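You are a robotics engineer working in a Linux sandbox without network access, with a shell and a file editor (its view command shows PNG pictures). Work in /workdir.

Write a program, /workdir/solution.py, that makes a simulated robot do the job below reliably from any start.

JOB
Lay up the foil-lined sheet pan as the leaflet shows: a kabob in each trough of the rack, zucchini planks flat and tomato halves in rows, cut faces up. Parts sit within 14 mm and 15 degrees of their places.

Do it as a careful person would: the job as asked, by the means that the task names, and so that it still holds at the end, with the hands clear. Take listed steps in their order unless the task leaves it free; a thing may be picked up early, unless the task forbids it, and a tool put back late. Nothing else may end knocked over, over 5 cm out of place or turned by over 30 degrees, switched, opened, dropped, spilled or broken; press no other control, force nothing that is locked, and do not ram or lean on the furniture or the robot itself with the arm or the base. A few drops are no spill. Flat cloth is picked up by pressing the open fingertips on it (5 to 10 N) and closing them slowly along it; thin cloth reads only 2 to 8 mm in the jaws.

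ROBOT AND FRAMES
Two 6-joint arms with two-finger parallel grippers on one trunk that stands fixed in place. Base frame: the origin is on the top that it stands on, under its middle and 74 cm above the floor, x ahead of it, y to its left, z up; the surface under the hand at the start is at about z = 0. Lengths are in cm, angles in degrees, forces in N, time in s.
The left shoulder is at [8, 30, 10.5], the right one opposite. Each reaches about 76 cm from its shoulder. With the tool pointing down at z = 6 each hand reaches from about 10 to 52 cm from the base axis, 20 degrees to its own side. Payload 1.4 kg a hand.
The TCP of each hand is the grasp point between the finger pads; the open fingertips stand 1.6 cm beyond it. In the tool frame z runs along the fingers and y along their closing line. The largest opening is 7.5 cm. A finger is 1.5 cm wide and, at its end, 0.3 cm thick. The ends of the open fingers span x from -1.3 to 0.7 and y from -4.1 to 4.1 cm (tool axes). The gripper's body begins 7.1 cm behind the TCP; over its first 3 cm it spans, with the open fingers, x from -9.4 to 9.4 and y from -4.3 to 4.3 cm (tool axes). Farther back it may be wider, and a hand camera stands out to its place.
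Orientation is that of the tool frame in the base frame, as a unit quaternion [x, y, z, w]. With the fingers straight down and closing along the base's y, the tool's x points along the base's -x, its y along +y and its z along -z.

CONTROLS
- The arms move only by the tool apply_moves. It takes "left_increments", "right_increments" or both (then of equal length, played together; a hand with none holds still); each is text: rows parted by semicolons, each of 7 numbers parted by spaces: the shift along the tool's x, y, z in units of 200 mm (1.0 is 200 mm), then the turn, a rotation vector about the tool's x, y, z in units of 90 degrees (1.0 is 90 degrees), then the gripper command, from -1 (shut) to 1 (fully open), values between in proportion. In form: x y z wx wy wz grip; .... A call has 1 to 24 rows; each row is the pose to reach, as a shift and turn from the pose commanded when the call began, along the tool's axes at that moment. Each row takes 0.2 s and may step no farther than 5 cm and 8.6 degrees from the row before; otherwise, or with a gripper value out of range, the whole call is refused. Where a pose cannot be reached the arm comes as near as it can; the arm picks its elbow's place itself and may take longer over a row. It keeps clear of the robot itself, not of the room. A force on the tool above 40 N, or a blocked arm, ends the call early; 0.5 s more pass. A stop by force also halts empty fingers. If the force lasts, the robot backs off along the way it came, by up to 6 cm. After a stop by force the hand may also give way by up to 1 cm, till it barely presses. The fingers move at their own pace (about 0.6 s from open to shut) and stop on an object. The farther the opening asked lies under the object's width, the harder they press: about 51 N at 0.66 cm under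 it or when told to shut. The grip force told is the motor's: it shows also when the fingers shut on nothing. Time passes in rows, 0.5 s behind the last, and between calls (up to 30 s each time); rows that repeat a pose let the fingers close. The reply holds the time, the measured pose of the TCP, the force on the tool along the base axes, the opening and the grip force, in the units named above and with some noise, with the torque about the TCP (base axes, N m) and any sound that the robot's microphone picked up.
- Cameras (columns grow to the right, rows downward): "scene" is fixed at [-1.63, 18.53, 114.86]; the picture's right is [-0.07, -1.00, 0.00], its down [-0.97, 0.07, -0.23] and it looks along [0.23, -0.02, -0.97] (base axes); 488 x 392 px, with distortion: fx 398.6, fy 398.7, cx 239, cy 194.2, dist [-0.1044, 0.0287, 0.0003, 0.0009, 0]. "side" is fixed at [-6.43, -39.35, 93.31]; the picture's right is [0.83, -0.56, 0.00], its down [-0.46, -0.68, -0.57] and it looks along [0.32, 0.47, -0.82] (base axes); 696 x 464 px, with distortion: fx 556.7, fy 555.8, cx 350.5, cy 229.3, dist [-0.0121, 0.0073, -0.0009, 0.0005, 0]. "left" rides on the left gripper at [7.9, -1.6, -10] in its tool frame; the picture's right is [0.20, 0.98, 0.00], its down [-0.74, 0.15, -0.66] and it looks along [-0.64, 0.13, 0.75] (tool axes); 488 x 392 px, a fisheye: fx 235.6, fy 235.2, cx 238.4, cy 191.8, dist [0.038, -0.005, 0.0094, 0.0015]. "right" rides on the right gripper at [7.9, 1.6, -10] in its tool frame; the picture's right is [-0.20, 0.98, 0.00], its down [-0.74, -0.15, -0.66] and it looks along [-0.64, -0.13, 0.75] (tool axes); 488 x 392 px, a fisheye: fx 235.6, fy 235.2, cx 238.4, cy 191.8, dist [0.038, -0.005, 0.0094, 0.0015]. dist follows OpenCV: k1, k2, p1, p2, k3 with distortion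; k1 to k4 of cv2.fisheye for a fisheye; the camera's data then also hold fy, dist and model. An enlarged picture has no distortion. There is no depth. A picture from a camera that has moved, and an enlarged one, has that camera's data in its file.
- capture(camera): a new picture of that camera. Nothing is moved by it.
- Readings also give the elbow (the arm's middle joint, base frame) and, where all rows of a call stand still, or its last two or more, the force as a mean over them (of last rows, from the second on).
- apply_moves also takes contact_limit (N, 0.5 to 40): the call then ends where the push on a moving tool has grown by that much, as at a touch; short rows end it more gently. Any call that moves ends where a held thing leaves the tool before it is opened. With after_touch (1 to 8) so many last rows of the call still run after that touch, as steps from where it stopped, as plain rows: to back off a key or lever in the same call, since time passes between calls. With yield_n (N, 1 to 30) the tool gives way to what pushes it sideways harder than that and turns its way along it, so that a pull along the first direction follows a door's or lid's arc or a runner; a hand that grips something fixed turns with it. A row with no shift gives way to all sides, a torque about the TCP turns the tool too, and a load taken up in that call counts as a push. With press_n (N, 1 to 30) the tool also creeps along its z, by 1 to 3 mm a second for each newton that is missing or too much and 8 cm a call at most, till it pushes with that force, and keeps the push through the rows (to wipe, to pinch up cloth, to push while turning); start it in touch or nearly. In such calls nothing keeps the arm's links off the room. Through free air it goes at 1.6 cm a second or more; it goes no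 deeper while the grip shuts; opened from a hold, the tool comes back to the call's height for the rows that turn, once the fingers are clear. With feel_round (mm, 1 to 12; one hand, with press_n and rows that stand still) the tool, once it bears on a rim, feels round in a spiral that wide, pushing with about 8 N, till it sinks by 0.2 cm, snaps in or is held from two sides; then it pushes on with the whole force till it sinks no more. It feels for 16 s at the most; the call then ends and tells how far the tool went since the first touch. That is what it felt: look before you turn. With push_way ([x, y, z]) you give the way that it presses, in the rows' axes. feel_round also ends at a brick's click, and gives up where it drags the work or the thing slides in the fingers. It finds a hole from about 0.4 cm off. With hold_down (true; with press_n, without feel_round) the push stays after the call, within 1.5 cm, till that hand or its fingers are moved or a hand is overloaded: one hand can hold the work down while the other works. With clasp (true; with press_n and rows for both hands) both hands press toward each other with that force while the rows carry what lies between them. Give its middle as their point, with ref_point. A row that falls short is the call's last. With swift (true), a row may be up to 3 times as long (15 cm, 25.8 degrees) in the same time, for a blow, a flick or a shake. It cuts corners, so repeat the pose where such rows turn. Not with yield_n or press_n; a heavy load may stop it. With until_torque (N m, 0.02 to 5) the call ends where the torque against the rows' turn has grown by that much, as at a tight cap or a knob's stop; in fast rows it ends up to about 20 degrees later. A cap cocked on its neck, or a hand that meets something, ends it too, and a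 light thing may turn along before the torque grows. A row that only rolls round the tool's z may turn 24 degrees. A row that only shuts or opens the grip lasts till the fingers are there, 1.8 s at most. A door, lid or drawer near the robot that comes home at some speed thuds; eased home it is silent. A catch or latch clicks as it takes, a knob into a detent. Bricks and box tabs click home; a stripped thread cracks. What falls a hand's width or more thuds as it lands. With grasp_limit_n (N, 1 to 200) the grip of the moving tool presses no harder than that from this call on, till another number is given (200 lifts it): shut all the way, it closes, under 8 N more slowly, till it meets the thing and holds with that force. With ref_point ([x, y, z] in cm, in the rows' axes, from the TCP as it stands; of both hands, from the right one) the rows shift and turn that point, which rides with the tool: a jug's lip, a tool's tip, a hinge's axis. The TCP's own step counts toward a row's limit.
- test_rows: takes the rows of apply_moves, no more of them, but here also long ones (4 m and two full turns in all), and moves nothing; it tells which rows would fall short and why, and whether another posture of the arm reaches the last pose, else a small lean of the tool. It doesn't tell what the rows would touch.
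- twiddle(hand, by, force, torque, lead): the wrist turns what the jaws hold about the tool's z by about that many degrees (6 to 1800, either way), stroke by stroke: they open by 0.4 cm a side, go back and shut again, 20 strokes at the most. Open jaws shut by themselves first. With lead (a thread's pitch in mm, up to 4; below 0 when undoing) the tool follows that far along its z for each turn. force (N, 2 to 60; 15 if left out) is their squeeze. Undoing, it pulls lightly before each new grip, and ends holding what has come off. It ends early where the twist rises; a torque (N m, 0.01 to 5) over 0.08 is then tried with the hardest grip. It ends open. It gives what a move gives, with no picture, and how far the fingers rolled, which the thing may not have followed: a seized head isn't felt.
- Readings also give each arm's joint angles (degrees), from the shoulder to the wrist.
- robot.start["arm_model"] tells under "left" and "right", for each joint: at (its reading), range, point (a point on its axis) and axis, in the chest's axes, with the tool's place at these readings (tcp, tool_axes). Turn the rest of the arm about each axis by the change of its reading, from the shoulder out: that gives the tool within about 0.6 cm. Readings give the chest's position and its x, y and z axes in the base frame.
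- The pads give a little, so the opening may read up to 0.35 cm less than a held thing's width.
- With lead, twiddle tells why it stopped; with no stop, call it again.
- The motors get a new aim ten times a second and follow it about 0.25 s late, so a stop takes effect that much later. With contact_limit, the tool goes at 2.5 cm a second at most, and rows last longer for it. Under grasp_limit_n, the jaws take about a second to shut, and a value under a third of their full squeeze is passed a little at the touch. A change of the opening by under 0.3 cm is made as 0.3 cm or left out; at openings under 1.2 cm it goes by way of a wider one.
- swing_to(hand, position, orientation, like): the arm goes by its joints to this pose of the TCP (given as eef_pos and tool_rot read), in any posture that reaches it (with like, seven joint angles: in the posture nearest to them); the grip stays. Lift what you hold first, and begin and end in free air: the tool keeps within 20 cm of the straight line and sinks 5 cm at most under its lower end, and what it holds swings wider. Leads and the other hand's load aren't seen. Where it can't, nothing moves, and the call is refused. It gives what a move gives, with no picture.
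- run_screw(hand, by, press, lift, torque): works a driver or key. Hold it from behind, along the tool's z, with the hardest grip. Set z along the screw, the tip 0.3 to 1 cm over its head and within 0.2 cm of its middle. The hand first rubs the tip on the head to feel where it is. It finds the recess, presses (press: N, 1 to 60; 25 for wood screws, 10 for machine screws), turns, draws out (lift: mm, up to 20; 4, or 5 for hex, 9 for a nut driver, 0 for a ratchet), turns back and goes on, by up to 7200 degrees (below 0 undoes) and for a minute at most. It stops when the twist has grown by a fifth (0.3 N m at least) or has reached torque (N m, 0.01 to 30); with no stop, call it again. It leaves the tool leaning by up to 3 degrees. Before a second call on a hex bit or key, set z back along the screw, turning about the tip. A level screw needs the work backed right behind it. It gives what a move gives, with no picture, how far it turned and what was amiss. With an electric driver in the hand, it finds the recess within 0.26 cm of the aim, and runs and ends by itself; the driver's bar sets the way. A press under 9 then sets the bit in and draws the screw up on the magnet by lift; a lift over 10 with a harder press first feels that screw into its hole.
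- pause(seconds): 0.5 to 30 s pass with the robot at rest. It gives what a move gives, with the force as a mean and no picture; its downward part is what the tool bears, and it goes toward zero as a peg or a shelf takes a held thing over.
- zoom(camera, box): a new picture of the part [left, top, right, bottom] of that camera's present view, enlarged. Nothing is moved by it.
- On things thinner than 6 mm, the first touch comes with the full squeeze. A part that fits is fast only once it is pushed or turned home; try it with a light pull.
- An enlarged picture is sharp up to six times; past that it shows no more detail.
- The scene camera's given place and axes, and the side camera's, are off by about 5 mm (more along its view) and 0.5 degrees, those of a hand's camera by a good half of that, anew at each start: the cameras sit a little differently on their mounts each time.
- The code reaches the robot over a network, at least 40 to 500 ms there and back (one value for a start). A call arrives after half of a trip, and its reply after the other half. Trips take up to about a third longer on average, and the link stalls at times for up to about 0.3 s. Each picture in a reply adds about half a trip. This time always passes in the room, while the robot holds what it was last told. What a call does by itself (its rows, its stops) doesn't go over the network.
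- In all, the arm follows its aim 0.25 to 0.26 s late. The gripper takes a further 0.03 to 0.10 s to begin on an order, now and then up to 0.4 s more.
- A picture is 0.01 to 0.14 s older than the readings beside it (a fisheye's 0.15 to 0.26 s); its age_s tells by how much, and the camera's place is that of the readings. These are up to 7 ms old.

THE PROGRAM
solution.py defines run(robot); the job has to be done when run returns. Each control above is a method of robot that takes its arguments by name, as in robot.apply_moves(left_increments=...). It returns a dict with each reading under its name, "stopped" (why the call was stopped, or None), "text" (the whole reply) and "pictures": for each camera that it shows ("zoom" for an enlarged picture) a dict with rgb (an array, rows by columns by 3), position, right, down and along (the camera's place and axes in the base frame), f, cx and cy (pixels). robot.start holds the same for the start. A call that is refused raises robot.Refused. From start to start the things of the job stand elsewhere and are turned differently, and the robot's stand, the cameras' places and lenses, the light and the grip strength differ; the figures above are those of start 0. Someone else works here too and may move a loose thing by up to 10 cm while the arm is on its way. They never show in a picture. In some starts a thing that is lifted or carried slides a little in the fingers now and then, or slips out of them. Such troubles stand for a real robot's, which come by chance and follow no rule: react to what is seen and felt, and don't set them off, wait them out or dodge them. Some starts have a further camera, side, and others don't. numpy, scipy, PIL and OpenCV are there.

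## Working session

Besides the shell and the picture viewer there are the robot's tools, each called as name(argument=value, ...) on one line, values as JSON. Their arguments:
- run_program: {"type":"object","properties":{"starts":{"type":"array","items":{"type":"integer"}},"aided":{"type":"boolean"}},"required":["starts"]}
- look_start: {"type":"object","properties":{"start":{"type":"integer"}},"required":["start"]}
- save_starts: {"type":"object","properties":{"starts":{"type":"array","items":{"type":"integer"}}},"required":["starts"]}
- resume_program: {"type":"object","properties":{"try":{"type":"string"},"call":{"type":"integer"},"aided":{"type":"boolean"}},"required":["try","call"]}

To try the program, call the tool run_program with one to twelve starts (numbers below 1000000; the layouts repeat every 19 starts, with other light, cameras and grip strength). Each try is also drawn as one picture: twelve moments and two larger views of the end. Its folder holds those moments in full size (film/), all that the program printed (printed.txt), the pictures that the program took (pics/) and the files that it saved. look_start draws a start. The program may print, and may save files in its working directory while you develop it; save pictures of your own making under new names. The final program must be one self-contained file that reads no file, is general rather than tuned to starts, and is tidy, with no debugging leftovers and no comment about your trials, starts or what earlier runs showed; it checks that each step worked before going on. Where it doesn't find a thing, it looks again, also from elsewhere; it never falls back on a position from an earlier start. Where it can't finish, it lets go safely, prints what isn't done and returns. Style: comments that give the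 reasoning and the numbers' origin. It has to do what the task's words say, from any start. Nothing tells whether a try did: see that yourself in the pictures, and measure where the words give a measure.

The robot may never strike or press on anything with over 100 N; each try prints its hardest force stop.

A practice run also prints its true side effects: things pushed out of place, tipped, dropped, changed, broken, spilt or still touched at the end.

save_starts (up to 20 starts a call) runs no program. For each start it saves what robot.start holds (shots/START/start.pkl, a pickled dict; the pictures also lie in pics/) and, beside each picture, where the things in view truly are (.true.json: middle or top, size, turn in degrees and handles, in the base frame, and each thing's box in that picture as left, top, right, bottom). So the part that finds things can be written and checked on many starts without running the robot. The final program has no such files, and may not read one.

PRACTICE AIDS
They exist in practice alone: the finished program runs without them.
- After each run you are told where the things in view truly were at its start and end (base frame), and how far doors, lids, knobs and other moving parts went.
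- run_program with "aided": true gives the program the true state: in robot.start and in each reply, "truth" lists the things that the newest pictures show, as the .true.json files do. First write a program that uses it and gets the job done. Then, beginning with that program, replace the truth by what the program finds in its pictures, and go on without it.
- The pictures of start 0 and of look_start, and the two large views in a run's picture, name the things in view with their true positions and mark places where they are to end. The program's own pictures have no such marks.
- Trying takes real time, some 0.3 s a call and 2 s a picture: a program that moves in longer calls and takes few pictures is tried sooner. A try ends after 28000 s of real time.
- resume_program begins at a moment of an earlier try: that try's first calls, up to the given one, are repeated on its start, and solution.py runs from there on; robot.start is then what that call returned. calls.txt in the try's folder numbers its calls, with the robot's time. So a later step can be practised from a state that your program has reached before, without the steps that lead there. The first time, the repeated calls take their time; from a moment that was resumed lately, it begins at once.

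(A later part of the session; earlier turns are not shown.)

```bash
cd /workdir && cat src/p6*.py
```

```text
# ---------------------------------------------------------------- the job

# Places are in the pan's frame (x away from the robot, y to the
# left), measured off its drawing "from above"; the kabobs' places are the rack's troughs.
PLACES = {'rack': [(0, 8.5)],
          'plank': [(x, -3.65) for x in (7.4, 2.47, -2.47, -7.4)],
          'tomato': [(x, -11.8) for x in (6.5, 0, -6.5)]}
COUNT = {'rack': 1, 'kabob': 4, 'plank': 4, 'tomato': 3}
# The grip's least opening and its force (N). Food dents from 7 N, and the jaws pass a low limit
# at the touch; an opening 0.6 cm under the width bounds that, and still lets a loss be felt.
SQUEEZE = {'rack': (2.6, 30), 'kabob': (2.5, 5), 'plank': (3.1, 5)}
TOUCH = 8           # N; well above what the joints' friction shows in a slow move
# Where the arms wait (azimuth outwards, radius): behind the work, or else spread to either side.
PARKS = ((125, 22), (20, 36), (75, 19))
ROUNDS = 60         # twelve moves do the job; the rest is for relays and mishaps


class Job:
    def __init__(self, robot):
        self.robot = robot
        self.hands = [Hand(robot, side) for side in ('left', 'right')]
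        self.scene = View(robot.start['pictures']['scene'])
        self.things, self.towel = [], np.zeros((0, 3))
        self.moves = collections.Counter()              # made so far for each step
        self.setbacks = 0                               # moves in a row that failed
        self.close_views = []                           # of a spot where a thing was looked for in vain
        self.hindered = None                            # the thing for which the last move made room

    def all(self, kind):
        return [thing for thing in self.things if thing.kind == kind]

    def others(self, thing):
        return [other for other in self.things if other is not thing]

    def relief(self, without=None):
        return Relief(self.others(without), self.towel)

    # ---- looking

    def zoom(self, centre, half):
        """An enlarged scene picture of the counter round the centre."""
        uv = self.scene.project(np.c_[grid((-1, 1), (-1, 1)) * half + centre, np.full(4, 2.)])
        frame = np.array(self.scene.free.shape[::-1])
        size = frame * min((np.ptp(uv, axis=0) / frame).max(), 1)
        corner = np.clip((uv.min(0) + uv.max(0) - size) / 2, 0, frame - size)
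        box = [int(value) for value in (*corner, *(corner + size))]
        return View(self.robot.zoom(camera='scene', box=box)['pictures']['zoom'])

    def overview(self, park):
        for hand in self.hands:
            self.park(hand, *park)
        return [self.zoom((x, y), (24, 28)) for x in (14, 52) for y in (-36, 6, 48)]

    def survey(self):
        """Finds everything afresh."""
        views, expected = self.overview(PARKS[0]), self.all('rack')
        self.things = []
        self.towel = self.note(views, expected)

    def note(self, views, racks=()):
        """Adds what the views show and is not known yet. Returns the points that the towel covers."""
        if not self.all('pan'):
            self.things = find_fixtures(views)
        for expected in [] if self.all('rack') else [*racks, None]:
            # A close picture of where the rack should be, or else of wherever it seems to be.
            rough = expected or find_rack(views, self.things, Chart(.2, (0, -24), (64, 76)), range(0, 180, 3))[0]
            close = self.zoom(rough.p[:2], (15, 15))
            rack, match = find_rack([close], self.things, Chart(.08, rough.p[:2] - 16, rough.p[:2] + 16),
                                    rough.yaw + np.arange(-4, 4.1, .8), expected)
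            dbg_rack(self, close, rack, match, self.things)                                    #D
            if match > (1.4 if expected else 1.1):
                self.things.append(rack)
                break
        food, towel = find_food(views, self.things)
        self.things += [thing for thing in food if all(norm(thing.p - other.p) > 2.5 for other in self.all(thing.kind))]
        dbg_survey(self, views)                                                                #D
        return towel

    def other_views(self):
        """Views from elsewhere: with the arms parked differently, then from each hand all round it."""
        while self.close_views:
            yield [self.close_views.pop()]
        for park in PARKS[1:]:
            yield self.overview(park)
        for hand, other in (self.hands, self.hands[::-1]):
            self.park(other, *PARKS[0])
            for azimuth, (radius, yaw) in itertools.product((-70, -25, 20, 65), ((20, -80), (30, 0))):
                if self.look_from(hand, *hand.station(azimuth, radius, 15, yaw)):
                    view = hand.picture()
                    hand.locate(view, self.things)
                    yield [hand.in_room(view)]

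    def search(self, kind, count):
        """Looks on until that many things of the kind are known."""
        log('SEARCH', kind)                                                                    #D
        for views in self.other_views():
            self.note(views)
            if len(self.all(kind)) >= count:
                break
        for hand in self.hands:
            self.park(hand, *PARKS[0])

    # ---- moving

    def travel(self, hand, p, R, relief, load=None):
        """Through the air to the pose; with a load it goes low and slowly."""
        points = finger_points(hand.width)
        points, margin = (points, 2.) if load is None else (np.vstack([points, load.hull()]), 1.)
        poses = route(hand, hand.pose(), (p, R), relief, points, margin)
        if poses is None:
            raise Stopped('there is no clear way')
        hand.follow(poses[1:-1:2] + poses[-1:] if load is None else poses, 3.8 if load is None else 2.2)

    def look_from(self, hand, p, R):
        """Takes the empty hand there, if it can."""
        try:
            self.travel(hand, p, R, self.relief())
        except Stopped:
            return False
        return True

    def park(self, hand, azimuth, radius):
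        station = hand.station(azimuth, radius, 13)
        if norm(hand.pose()[0] - station[0]) > 3 and not self.look_from(hand, *station):
            p, R = hand.pose()                          # from a tight spot, the way out is backwards
            hand.follow([(p + back(R, 4), R)], 1.)
            self.travel(hand, *station, self.relief())
        if hand.grip < 1:
            hand.jaws(OPEN)                             # after a grip, the jaws are exact again only from here

    def calibrate(self, hand):
        """Looks at the platter and the pan from a few sides, to learn the arm's errors."""
        foot = FOOT_AXIS[hand.side]
        platter = min(self.all('platter') or self.all('pan'), key=lambda thing: norm(thing.p - foot))
        between = (platter.p + self.all('pan')[0].p) / 2
        for centre, yaw, tilt in ((platter.p, 0, 0), (platter.p, 70, 10), (between, 0, 20), (between, -70, 0)):
            away = (centre - foot)[:2]
            p = np.r_[foot[:2] + away * np.clip(norm(away), 24, 38) / norm(away), 10]
            if self.look_from(hand, p, tool_axes(heading(away) + yaw, tilt)):
                hand.locate(hand.picture(), self.things)
        self.park(hand, *PARKS[0])

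    def take(self, thing, grasp):
        """Picks the thing up. Returns its pose in the tool's frame."""
        hand, kind = grasp.hand, thing.kind
        hand.jaws(grasp.opening)
        self.travel(hand, grasp.p + back(grasp.R, HOVER), grasp.R, self.relief())
        view = hand.picture()
        hand.locate(view, self.things)
        view = hand.in_room(view)
        slack = spread([.2, .2, .1], [1, 1, 1.5]) if kind == 'rack' else spread([.5, .5, .15], [1.5, 1.5, 5])
        if thing.R[2, 2] < .9999:                       # on an edge, its height and tilt are only guessed
            slack = slack + spread([0, 0, .25], [3, 3, 0])
        motion = best_fit(view, [thing], thing.p, slack, 4)[0]
        seen = thing.moved(motion, thing.p)
        support = view.support(seen)[0]
        dbg_seen(hand, view, seen, motion, support)                                            #D
        if support < (.35 if self.setbacks else .5):    # surveyed here twice, it is just hard to see
            self.close_views = [view]
            raise Stopped('it is no longer where it was')
        self.close_views = []
        swing = about(2, 0 if kind == 'tomato' else np.degrees(motion[5]))
        p, R = seen.p + swing @ (grasp.p - thing.p), swing @ grasp.R
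        hand.arrive(p + back(R, HOVER - 1), R, .2, 1.5)
        hand.arrive(p + back(R, .7), R, .2, 1., contact_limit=TOUCH)
        dbg_force(hand, p + back(R, .7))                                                       #D
        hand.arrive(p, R, .12, .5, contact_limit=TOUCH)
        dbg_force(hand, p)                                                                     #D
        if kind == 'tomato':
            hand.creep(GRIPS[kind][0])
        else:
            hand.jaws(*SQUEEZE[kind])
        log('shut', hand.width, hand.force)                                                    #D
        if not hand.holds():
            raise Stopped('the jaws closed on nothing')
        p, R = hand.pose()
        seen = seen.moved(np.r_[np.zeros(5), np.radians(grasp.skew)], p + R[:, 2])
        held = Thing(kind, (seen.p - p) @ R, R.T @ seen.R)
        held.p[1] = -grasp.style.across                 # the jaws centre it
        hand.follow([(p + LIFT * UP, R), (p + LIFT * UP + back(R, HOVER - LIFT), R)], 1.)
        return self.inspect(hand, held)[0]

    def inspect(self, hand, held):
        """How the thing lies in the fingers now, and the view with the thing masked out."""
        if not hand.holds():
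            raise Stopped('it slipped out of the fingers')
        view = hand.picture()
        guess, pads = Thing(held.kind, held.p + hand.finger_shift(), held.R), hand.finger_shift() + [0, 0, .7]
        slack = spread([.3, .15, .2], [3, 3, 1]) if held.kind == 'rack' else spread([.5, .12, .3], [5, 8, 3])
        motion = best_fit(view, [guess], pads, slack, 6)[0]
        seen = guess.moved(motion, pads)
        support = view.support(seen)[0]
        dbg_seen(hand, view, seen, motion, support)                                            #D
        if support > .4:
            held = Thing(held.kind, seen.p - hand.finger_shift(), seen.R)
        return held, view.masked(seen.hull())

    def put(self, thing, held, grasp, place):
        """Carries the held thing to the place and lets it go there."""
        hand, relief = grasp.hand, self.relief(thing)
        p, R = release_pose(held, grasp, place, relief)
        self.travel(hand, p + HOVER * UP, R, relief, held)
        held, view = self.inspect(hand, held)
        hand.locate(view, self.others(thing))
        log('  pan support', np.array(hand.in_room(view).support(self.all('pan')[0])))          #D
        p, R = release_pose(held, grasp, place, relief)
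        hand.arrive(p + (HOVER - .5) * UP, R, .2, 1.5)
        hand.arrive(p + .7 * UP, R, .2, 1., contact_limit=TOUCH)
        dbg_force(hand, p + .7 * UP)                                                           #D
        with contextlib.suppress(Stopped):              # a touch this low is the seat itself
            hand.arrive(p, R, .12, .5, contact_limit=TOUCH)
        dbg_force(hand, p)                                                                     #D
        self.things = self.others(thing) + [place]
        self.let_go(hand)

    def let_go(self, hand):
        """Opens just enough not to touch the neighbours, and draws back along the fingers."""
        hand.jaws(hand.width + .7)
        log('opened', hand.width)                                                              #D
        p, R = hand.pose()
        hand.follow([(p + back(R, max(7 - p[2], 1)), R)], 1.2)

    def carry_out(self, plan):
        """Makes the move. After a mishap the hand ends empty and clear, ready for a new survey."""
        hand, held = plan.take.hand, None
        try:
            held = self.take(plan.thing, plan.take)
            self.put(plan.thing, held, plan.put, plan.place)
            self.setbacks = 0
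        except Stopped as reason:
            print(f'The {plan.thing.kind} needs another try: {reason}.')
            self.setbacks += 1
            if held is not None and hand.holds():
                with contextlib.suppress(Stopped):      # back where it came from
                    return self.put(plan.thing, held, plan.take, plan.thing)
            with contextlib.suppress(Stopped):
                if hand.holds():                        # or at least down onto whatever is below
                    p, R = hand.pose()
                    hand.follow([(np.r_[p[:2], plan.take.p[2]], R)], .5, contact_limit=4)
            self.let_go(hand)

    # ---- deciding

    def places(self, kind):
        pan = self.all('pan')[0]
        if kind == 'kabob':
            rack = self.all('rack')[0]
            spots = sorted((rack.p + y * rack.R[:, 1] for y in ROWS), key=lambda p: -p[0])
            return [rest([pan, rack], kind, p[:2], rack.yaw) for p in spots]
        return [rest([pan], kind, (pan.p + pan.R @ [x, y, 0])[:2], pan.yaw + 90) for x, y in PLACES[kind]]

    def state(self, kind):
        """The step's empty places, far ones first, and its things that are not in place.

        While a step is in hand, its things must lie well within the 1.4 cm and 15 degrees that
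        are allowed. Later on, or after some tries, only what is near those limits is mended.
        """
        fussy = self.moves[kind] < COUNT[kind] + 5 and not any(self.moves[later] for later in STEPS[STEPS.index(kind) + 1:])
        shift, degrees = ((.6, 3) if fussy else (1.1, 6)) if kind == 'rack' else ((.8, 9) if fussy else (1.15, 12))

        def fits(thing, place):
            return (norm((thing.p - place.p)[:2]) < shift
                    and (kind == 'tomato' or abs(wrap(thing.yaw - place.yaw, 180)) < degrees))

        places, things = self.places(kind), self.all(kind)
        return ([place for place in places if not any(fits(thing, place) for thing in things)],
                [thing for thing in things if not any(fits(thing, place) for place in places)])

    def choose(self, options):
        """The best plan that has a clear way. After repeated setbacks, another one than before."""
        options = sorted(options, key=lambda plan: plan.cost)[:40]
        skip = 2 * max(self.setbacks - 1, 0) % max(len(options), 1)
        doubtful = None
        for plan in options[skip:] + options[:skip]:
            hand, take, put = plan.take.hand, plan.take, plan.put
            fingers = finger_points(take.opening)
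            load = np.vstack([fingers, (plan.thing.hull() - take.p) @ take.R])
            above = take.p + back(take.R, HOVER), take.R
            there = route(hand, hand.pose(), above, self.relief(), fingers, 2.)
            onward = there and route(hand, above, (put.p + HOVER * UP, put.R), self.relief(plan.thing), load, 1.)
            if onward:
                poses = [*thinned(there, 10), (take.p, take.R), above, *thinned(onward, 10), (put.p, put.R)]
                if hand.would_reach(poses, take.opening):
                    return plan
                log('  doubtful', plan.thing.p, np.array(take.style))                          #D
                doubtful = doubtful or plan
        return doubtful

    def deliveries(self, loose, empty):
        """Plans that bring a loose thing towards an empty place."""
        for thing in loose:
            things = self.others(thing)
            free = [place for place in empty if not crowding(things, place, .2)]
            if free and not (thing.kind == 'rack' and crowding(things, thing, .1)):
                # Filling from the far side, the hand never has to pass over what it has laid.
                place = min(free, key=lambda place: norm(place.p - thing.p))
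                place = place if norm(place.p - thing.p) < 4 else free[0]
                for plan in plans(self.hands, things, self.relief(thing), thing, place)[:12]:
                    yield plan._replace(cost=plan.cost + norm(thing.p - place.p) / 10)

    def plan_step(self, empty, loose):
        """The next move of a step: a thing to an empty place, or else a hindrance out of its way."""
        plan = self.choose(self.deliveries(loose, empty))
        for margin, thing in itertools.product((.2, 1.5, 4., 12.), loose):
            if plan is not None:
                break
            spots = [thing] + empty
            near = {other for spot in spots for other in crowding(self.others(thing), spot, margin) if other.kind in FOOD}
            cleared = copy.copy(self)
            cleared.things = [other for other in self.things if other not in near]
            if near and cleared.choose(cleared.deliveries([thing], empty)):
                self.hindered = thing
                plan = self.choose(
                    option for other in near
                    for option in plans(self.hands, self.others(other), self.relief(other), other, None,
                                        lambda aside: not crowding(spots, aside, margin + 1))[:4])
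        return plan

    def next_move(self):
        """The next move in the leaflet's order. None if all is done, or nothing more can be."""
        hindered, self.hindered = self.hindered, None
        if hindered is not None and self.all('rack'):   # it goes first, or its hindrance would come back
            empty, loose = self.state(hindered.kind)
            loose = [thing for thing in loose if norm(thing.p - hindered.p) < 3]
            if empty and loose:
                return self.plan_step(empty, loose)
        for kind in STEPS:
            empty, loose = self.state(kind)
            if empty and not loose:
                self.search(kind, len(self.all(kind)) + 1)
                empty, loose = self.state(kind)
            if empty:
                self.moves[kind] += 1
                return self.plan_step(empty, loose)
        return None

    def work(self):
        for number in range(ROUNDS + 1):
            self.survey()
            if not self.all('pan'):
                self.search('pan', 1)
            if not self.all('pan'):
                raise Stopped('the pan is not to be seen')
            if number == 0:
                for hand in self.hands:
                    self.calibrate(hand)
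                continue
            plan = self.next_move() if number < ROUNDS else None
            if plan is None:
                return
            log('MOVE', plan.thing.kind, plan.thing.p, plan.thing.yaw, '->', plan.place.p, plan.take.hand.side, np.array(plan.take.style), 'lean', tool_angles(plan.take.R)[2], 'skew', plan.take.skew, plan.take.opening, plan.take.cost, plan.put.cost)  #D
            self.carry_out(plan)

    def report(self):
        ready = self.all('pan') and self.all('rack')
        lacking = {kind: len(self.state(kind)[0]) if ready else COUNT[kind] for kind in STEPS}
        if any(lacking.values()):
            print('Not in place: ' + ', '.join(f'{count} x {kind}' for kind, count in lacking.items() if count))
        else:
            print('The pan is laid up as the leaflet shows.')


def run(robot):
    job = Job(robot)
    try:
        job.work()
    except Stopped as reason:
        print(f'Giving up: {reason}.')
    job.report()
```

```bash
cd /workdir && cat shim.py && cat ev.py && grep -n "TEXT\|doubtful" runs/034_start5/log.txt | head -30 | cut -c1-600
```

```text
import pickle,time,traceback
np.set_printoptions(suppress=True,linewidth=170,precision=2)
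LOG=open('log.txt','w');STATE={'n':0,'truth':None,'t':0};REC=[]
def log(*a):
    print('%4d %3d'%(STATE['t'],STATE['n']),*[round(float(x),2) if isinstance(x,(float,np.floating)) else x for x in a],file=LOG,flush=True)
def _draw(view,things,im=None,col=(255,0,255)):
    im=view.rgb[...,::-1].copy() if im is None else im
    for t in things:
        for u in view.project(t.outline(view.P)[0]):
            if abs(u).max()<3000: cv2.circle(im,(int(u[0]*8),int(u[1]*8)),5,col,-1,cv2.LINE_AA,3)
    return im
def dbg_locate(hand,view,near,motion,p,score,cov):
    log('  locate',hand.side,'m',motion*[1,1,1,57,57,57],'score',score,'sd',np.sqrt(cov[:3,:3].trace()/3))
    cv2.imwrite('%03d_loc.jpg'%STATE['n'],_draw(view,[t.moved(motion,p) for t in near]))
def dbg_seen(hand,view,seen,motion,support):
    log('  seen',seen.kind,seen.p,'m',motion*[1,1,1,57,57,57],'support',support)
    cv2.imwrite('%03d_seen.jpg'%STATE['n'],_draw(view,[seen],col=(0,255,255)))
RACKS=[]
def dbg_rack(job,view,rack,match,fixtures):
    T=job.robot.truth.get(STATE['n'],[]);tr=[t for t in T if 'rack' in t['name']]
    log('rack',rack.p,rack.yaw,'match',match,'truth',[(t['centre'],t['yaw']) for t in tr])
    v=copy.copy(view);v.maps=None;v.free=None
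    RACKS.append((v,T,[(t.kind,t.p,t.R) for t in fixtures],(rack.p,rack.R),match))
    pickle.dump([(r[0].__dict__,*r[1:]) for r in RACKS],open('racks.pkl','wb'))
def dbg_force(hand,p):
    log('  at',hand.pose()[0]-p,'F',hand.reply[hand.side+'_wrist_force'])
def dbg_survey(job,views):
    ch=Chart(.2)
    for v in views:
        for i,c in enumerate('bgr'): v.maps[c]=v.rgb[...,2-i].astype(np.float32)
    m=ch.mosaic(views,'bgr',2)[0];im=np.dstack([m[c] for c in 'bgr']).astype(np.uint8)
    im[tuple(ch.index(job.towel[::7]).T)]=(255,255,0)
    for t in job.things:
        P=t.outline(job.scene.P)[0];r=P-job.scene.P;P=job.scene.P+r*((2-job.scene.P[2])/r[:,2:])
        im[tuple(ch.index(P).T)]=(255,0,255) if t.kind not in FOOD else (0,0,0) if t.kind=='plank' else (255,255,255)
    cv2.imwrite('%03d_survey.jpg'%STATE['n'],im[::-1,::-1])
    log('survey',' '.join('%s(%.1f %.1f %d%s)'%(t.kind[:3],*t.p[:2],t.yaw,' q%.2f'%t.q if hasattr(t,'q') and t.q<.6 else '') for t in sorted(job.things,key=lambda t:t.kind)))
    REC.append((STATE['n'],[(t.kind,t.p,t.R) for t in job.things],job.towel[::3],[(h.causes,h.finger_shift()) for h in job.hands]))
    pickle.dump(REC,open('rec.pkl','wb'))
class _Robot:
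    def __init__(s,r): s.r=r;s.start=r.start;s.Refused=r.Refused;s.truth={}
    def __getattr__(s,name):
        f=getattr(s.r,name)
        def call(**k):
            STATE['n']+=1
            r=f(**k)
            STATE['t']=r.get('time_s',STATE['t'])
            if r.get('truth'): s.truth[STATE['n']]=r['truth']
            if r.get('stopped'): log('  STOPPED',r['stopped'],r['text'][-400:].replace('\n',' | '))
            for line in r.get('text','').split('\n'):
                if 'sound' in line or 'short' in line: log('  TEXT',line[:200])
            return r
        return call
_run=run
def run(robot):
    r=_Robot(robot)
    try: _run(r)
    except Exception: log(traceback.format_exc());print(traceback.format_exc()[-600:])
    finally: pickle.dump(r.truth,open('truth.pkl','wb'))
"""final true errors of runs: python3 ev.py runs/NNN_*"""
from p1 import *
import sys,re
NOM={'rack':[(0,8.5)],'kabob':[(x,8.5) for x in (7.15,2.38,-2.38,-7.15)],'plank':[(x,-3.65) for x in (7.15,2.38,-2.38,-7.15)],'tomato':[(x,-11.85) for x in (6.53,0,-6.53)]}
for run in sys.argv[1:]:
    L=open(f'{run}/log.txt').read()
    T=pickle.load(open(f'{run}/truth.pkl','rb'));o=[]
    if T:
        last=max(T);truth=[]
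        for n in range(last,last-7,-1):
            for t in T.get(n,[]):
                if not any(s['name']==t['name'] and norm(np.array(s['centre'])-t['centre'])<.5 for s in truth): truth.append(t)
        th=true_things(truth)
    else: th=[Thing(*t) for t in pickle.load(open(f'{run}/rec.pkl','rb'))[-1][1]];truth=[]
    pan=[t for t in th if t.kind=='pan'][0]
    for k,P in NOM.items():
        E=[]
        for t in th:
            if t.kind==k:
                d=pan.local(t.p)[:2]-np.array(P);d=d[norm(d).argmin()];E.append([*d,0 if k=='tomato' else wrap(t.yaw-pan.yaw-90,180)])
        E=np.array(E).reshape(-1,3)
        o.append('%s%d %.2f (%+.1f %+.1f) %.0f°'%(k[0],len(E),norm(E[:,:2]).max(),*E[:,:2].mean(0),abs(E[:,2]).max()) if len(E) else k+' none')
    F=[float(x) for x in re.findall(r'shut \S+ (\S+)',L)]
    print(run[5:],*o,'| moves',L.count('MOVE'),'search',L.count('SEARCH'),'tilted',[t.get('tilt') for t in truth if t.get('tilt') and kind_of(t['name']) in STEPS])
13:  76  39   TEXT left hand would fall short: row 16, 17, 18, 19, 20, 21, 22, 23 (row 16: joint 6 at its end (1 is at the shoulder); short by 2.1 cm and 183.0 degrees; another posture of the arm reaches the last pose)
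14:  76  39   doubtful [24.78 34.45  2.01] [ 0.    0.    0.   -2.36  1.  ]
15:  76  40   TEXT left hand would fall short: row 16, 17, 18, 19, 20, 21, 22, 23 (row 16: joint 6 at its end (1 is at the shoulder); short by 2.1 cm and 183.0 degrees; another posture of the arm reaches the last pose)
16:  76  40   doubtful [24.78 34.45  2.01] [ 0.    0.    0.   -2.36  0.7 ]
17:  76  41   TEXT left hand would fall short: row 16, 17, 18, 19, 20, 21, 22, 23 (row 16: joint 6 at its end (1 is at the shoulder); short by 2.1 cm and 178.0 degrees; another posture of the arm reaches the last pose)
18:  76  41   doubtful [24.78 34.45  2.01] [0.   0.   0.   2.36 0.7 ]
19:  76  42   TEXT left hand would fall short: row 16, 17, 18, 19, 20, 21, 22, 23 (row 16: joint 6 at its end (1 is at the shoulder); short by 2.0 cm and 182.0 degrees; another posture of the arm reaches the last pose)
20:  76  42   doubtful [24.78 34.45  2.01] [10.    0.    0.   -2.36  0.7 ]
21:  76  43   TEXT left hand would fall short: row 16, 17, 18, 19, 20, 21, 22, 23 (row 16: joint 6 at its end (1 is at the shoulder); short by 2.0 cm and 177.0 degrees; another posture of the arm reaches the last pose)
22:  76  43   doubtful [24.78 34.45  2.01] [10.    0.    0.    2.36  0.7 ]
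23:  76  44   TEXT left hand would fall short: row 16, 17, 18, 19, 20, 21, 22, 23 (row 16: joint 6 at its end (1 is at the shoulder); short by 1.4 cm and 179.0 degrees; another posture of the arm reaches the last pose)
24:  76  44   doubtful [24.78 34.45  2.01] [0.   0.   0.   2.36 0.45]
25:  76  45   TEXT left hand would fall short: row 16, 17, 18, 19, 20, 21, 22, 23 (row 16: joint 6 at its end (1 is at the shoulder); short by 2.1 cm and 183.0 degrees; another posture of the arm reaches the last pose)
26:  76  45   doubtful [24.78 34.45  2.01] [ 0.    0.    0.   -2.36  0.45]
27:  76  46   TEXT left hand would fall short: row 16, 17, 18, 19, 20, 21, 22, 23 (row 16: joint 6 at its end (1 is at the shoulder); short by 2.0 cm and 181.0 degrees; another posture of the arm reaches the last pose)
28:  76  46   doubtful [24.78 34.45  2.01] [18.    0.    0.   -2.36  0.7 ]
29:  76  47   TEXT left hand would fall short: row 16, 17, 18, 19, 20, 21, 22, 23 (row 16: joint 6 at its end (1 is at the shoulder); short by 2.0 cm and 177.0 degrees; another posture of the arm reaches the last pose)
30:  76  47   doubtful [24.78 34.45  2.01] [10.    0.    0.    2.36  0.45]
31:  76  48   TEXT left hand would fall short: row 16, 17, 18, 19, 20, 21, 22, 23 (row 16: joint 6 at its end (1 is at the shoulder); short by 2.0 cm and 182.0 degrees; another posture of the arm reaches the last pose)
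32:  76  48   doubtful [24.78 34.45  2.01] [10.    0.    0.   -2.36  0.45]
33:  76  49   TEXT left hand would fall short: row 16, 17, 18, 19, 20, 21, 22, 23 (row 16: joint 6 at its end (1 is at the shoulder); short by 2.0 cm and 176.0 degrees; another posture of the arm reaches the last pose)
34:  76  49   doubtful [24.78 34.45  2.01] [18.    0.    0.    2.36  0.7 ]
35:  76  50   TEXT left hand would fall short: row 16, 17, 18, 19, 20, 21, 22, 23 (row 16: joint 6 at its end (1 is at the shoulder); short by 1.9 cm and 176.0 degrees; another posture of the arm reaches the last pose)
36:  76  50   doubtful [24.78 34.45  2.01] [18.    0.    0.    2.36  0.45]
52: 130  80   TEXT left hand would fall short: row 19 (row 19: joint 6 at its end (1 is at the shoulder); short by 1.3 cm and 196.0 degrees; another posture of the arm reaches the last pose)
53: 130  80   doubtful [45.59 26.62  1.95] [10.   0.   0.   0.   0.9]
54: 130  81   TEXT left hand would fall short: row 19, 20, 21 (row 19: joint 4 at its end (1 is at the shoulder); short by 2.6 cm and 315.0 degrees; another posture of the arm reaches the last pose)
55: 130  81   doubtful [45.59 26.62  1.95] [0.  0.  0.  0.  0.9]
56: 130  82   TEXT left hand would fall short: row 19 (row 19: joint 6 at its end (1 is at the shoulder); short by 1.1 cm and 198.0 degrees; another posture of the arm reaches the last pose)
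57: 130  82   doubtful [45.05 21.28  1.95] [10.   0.   0.   0.   0.6]
```

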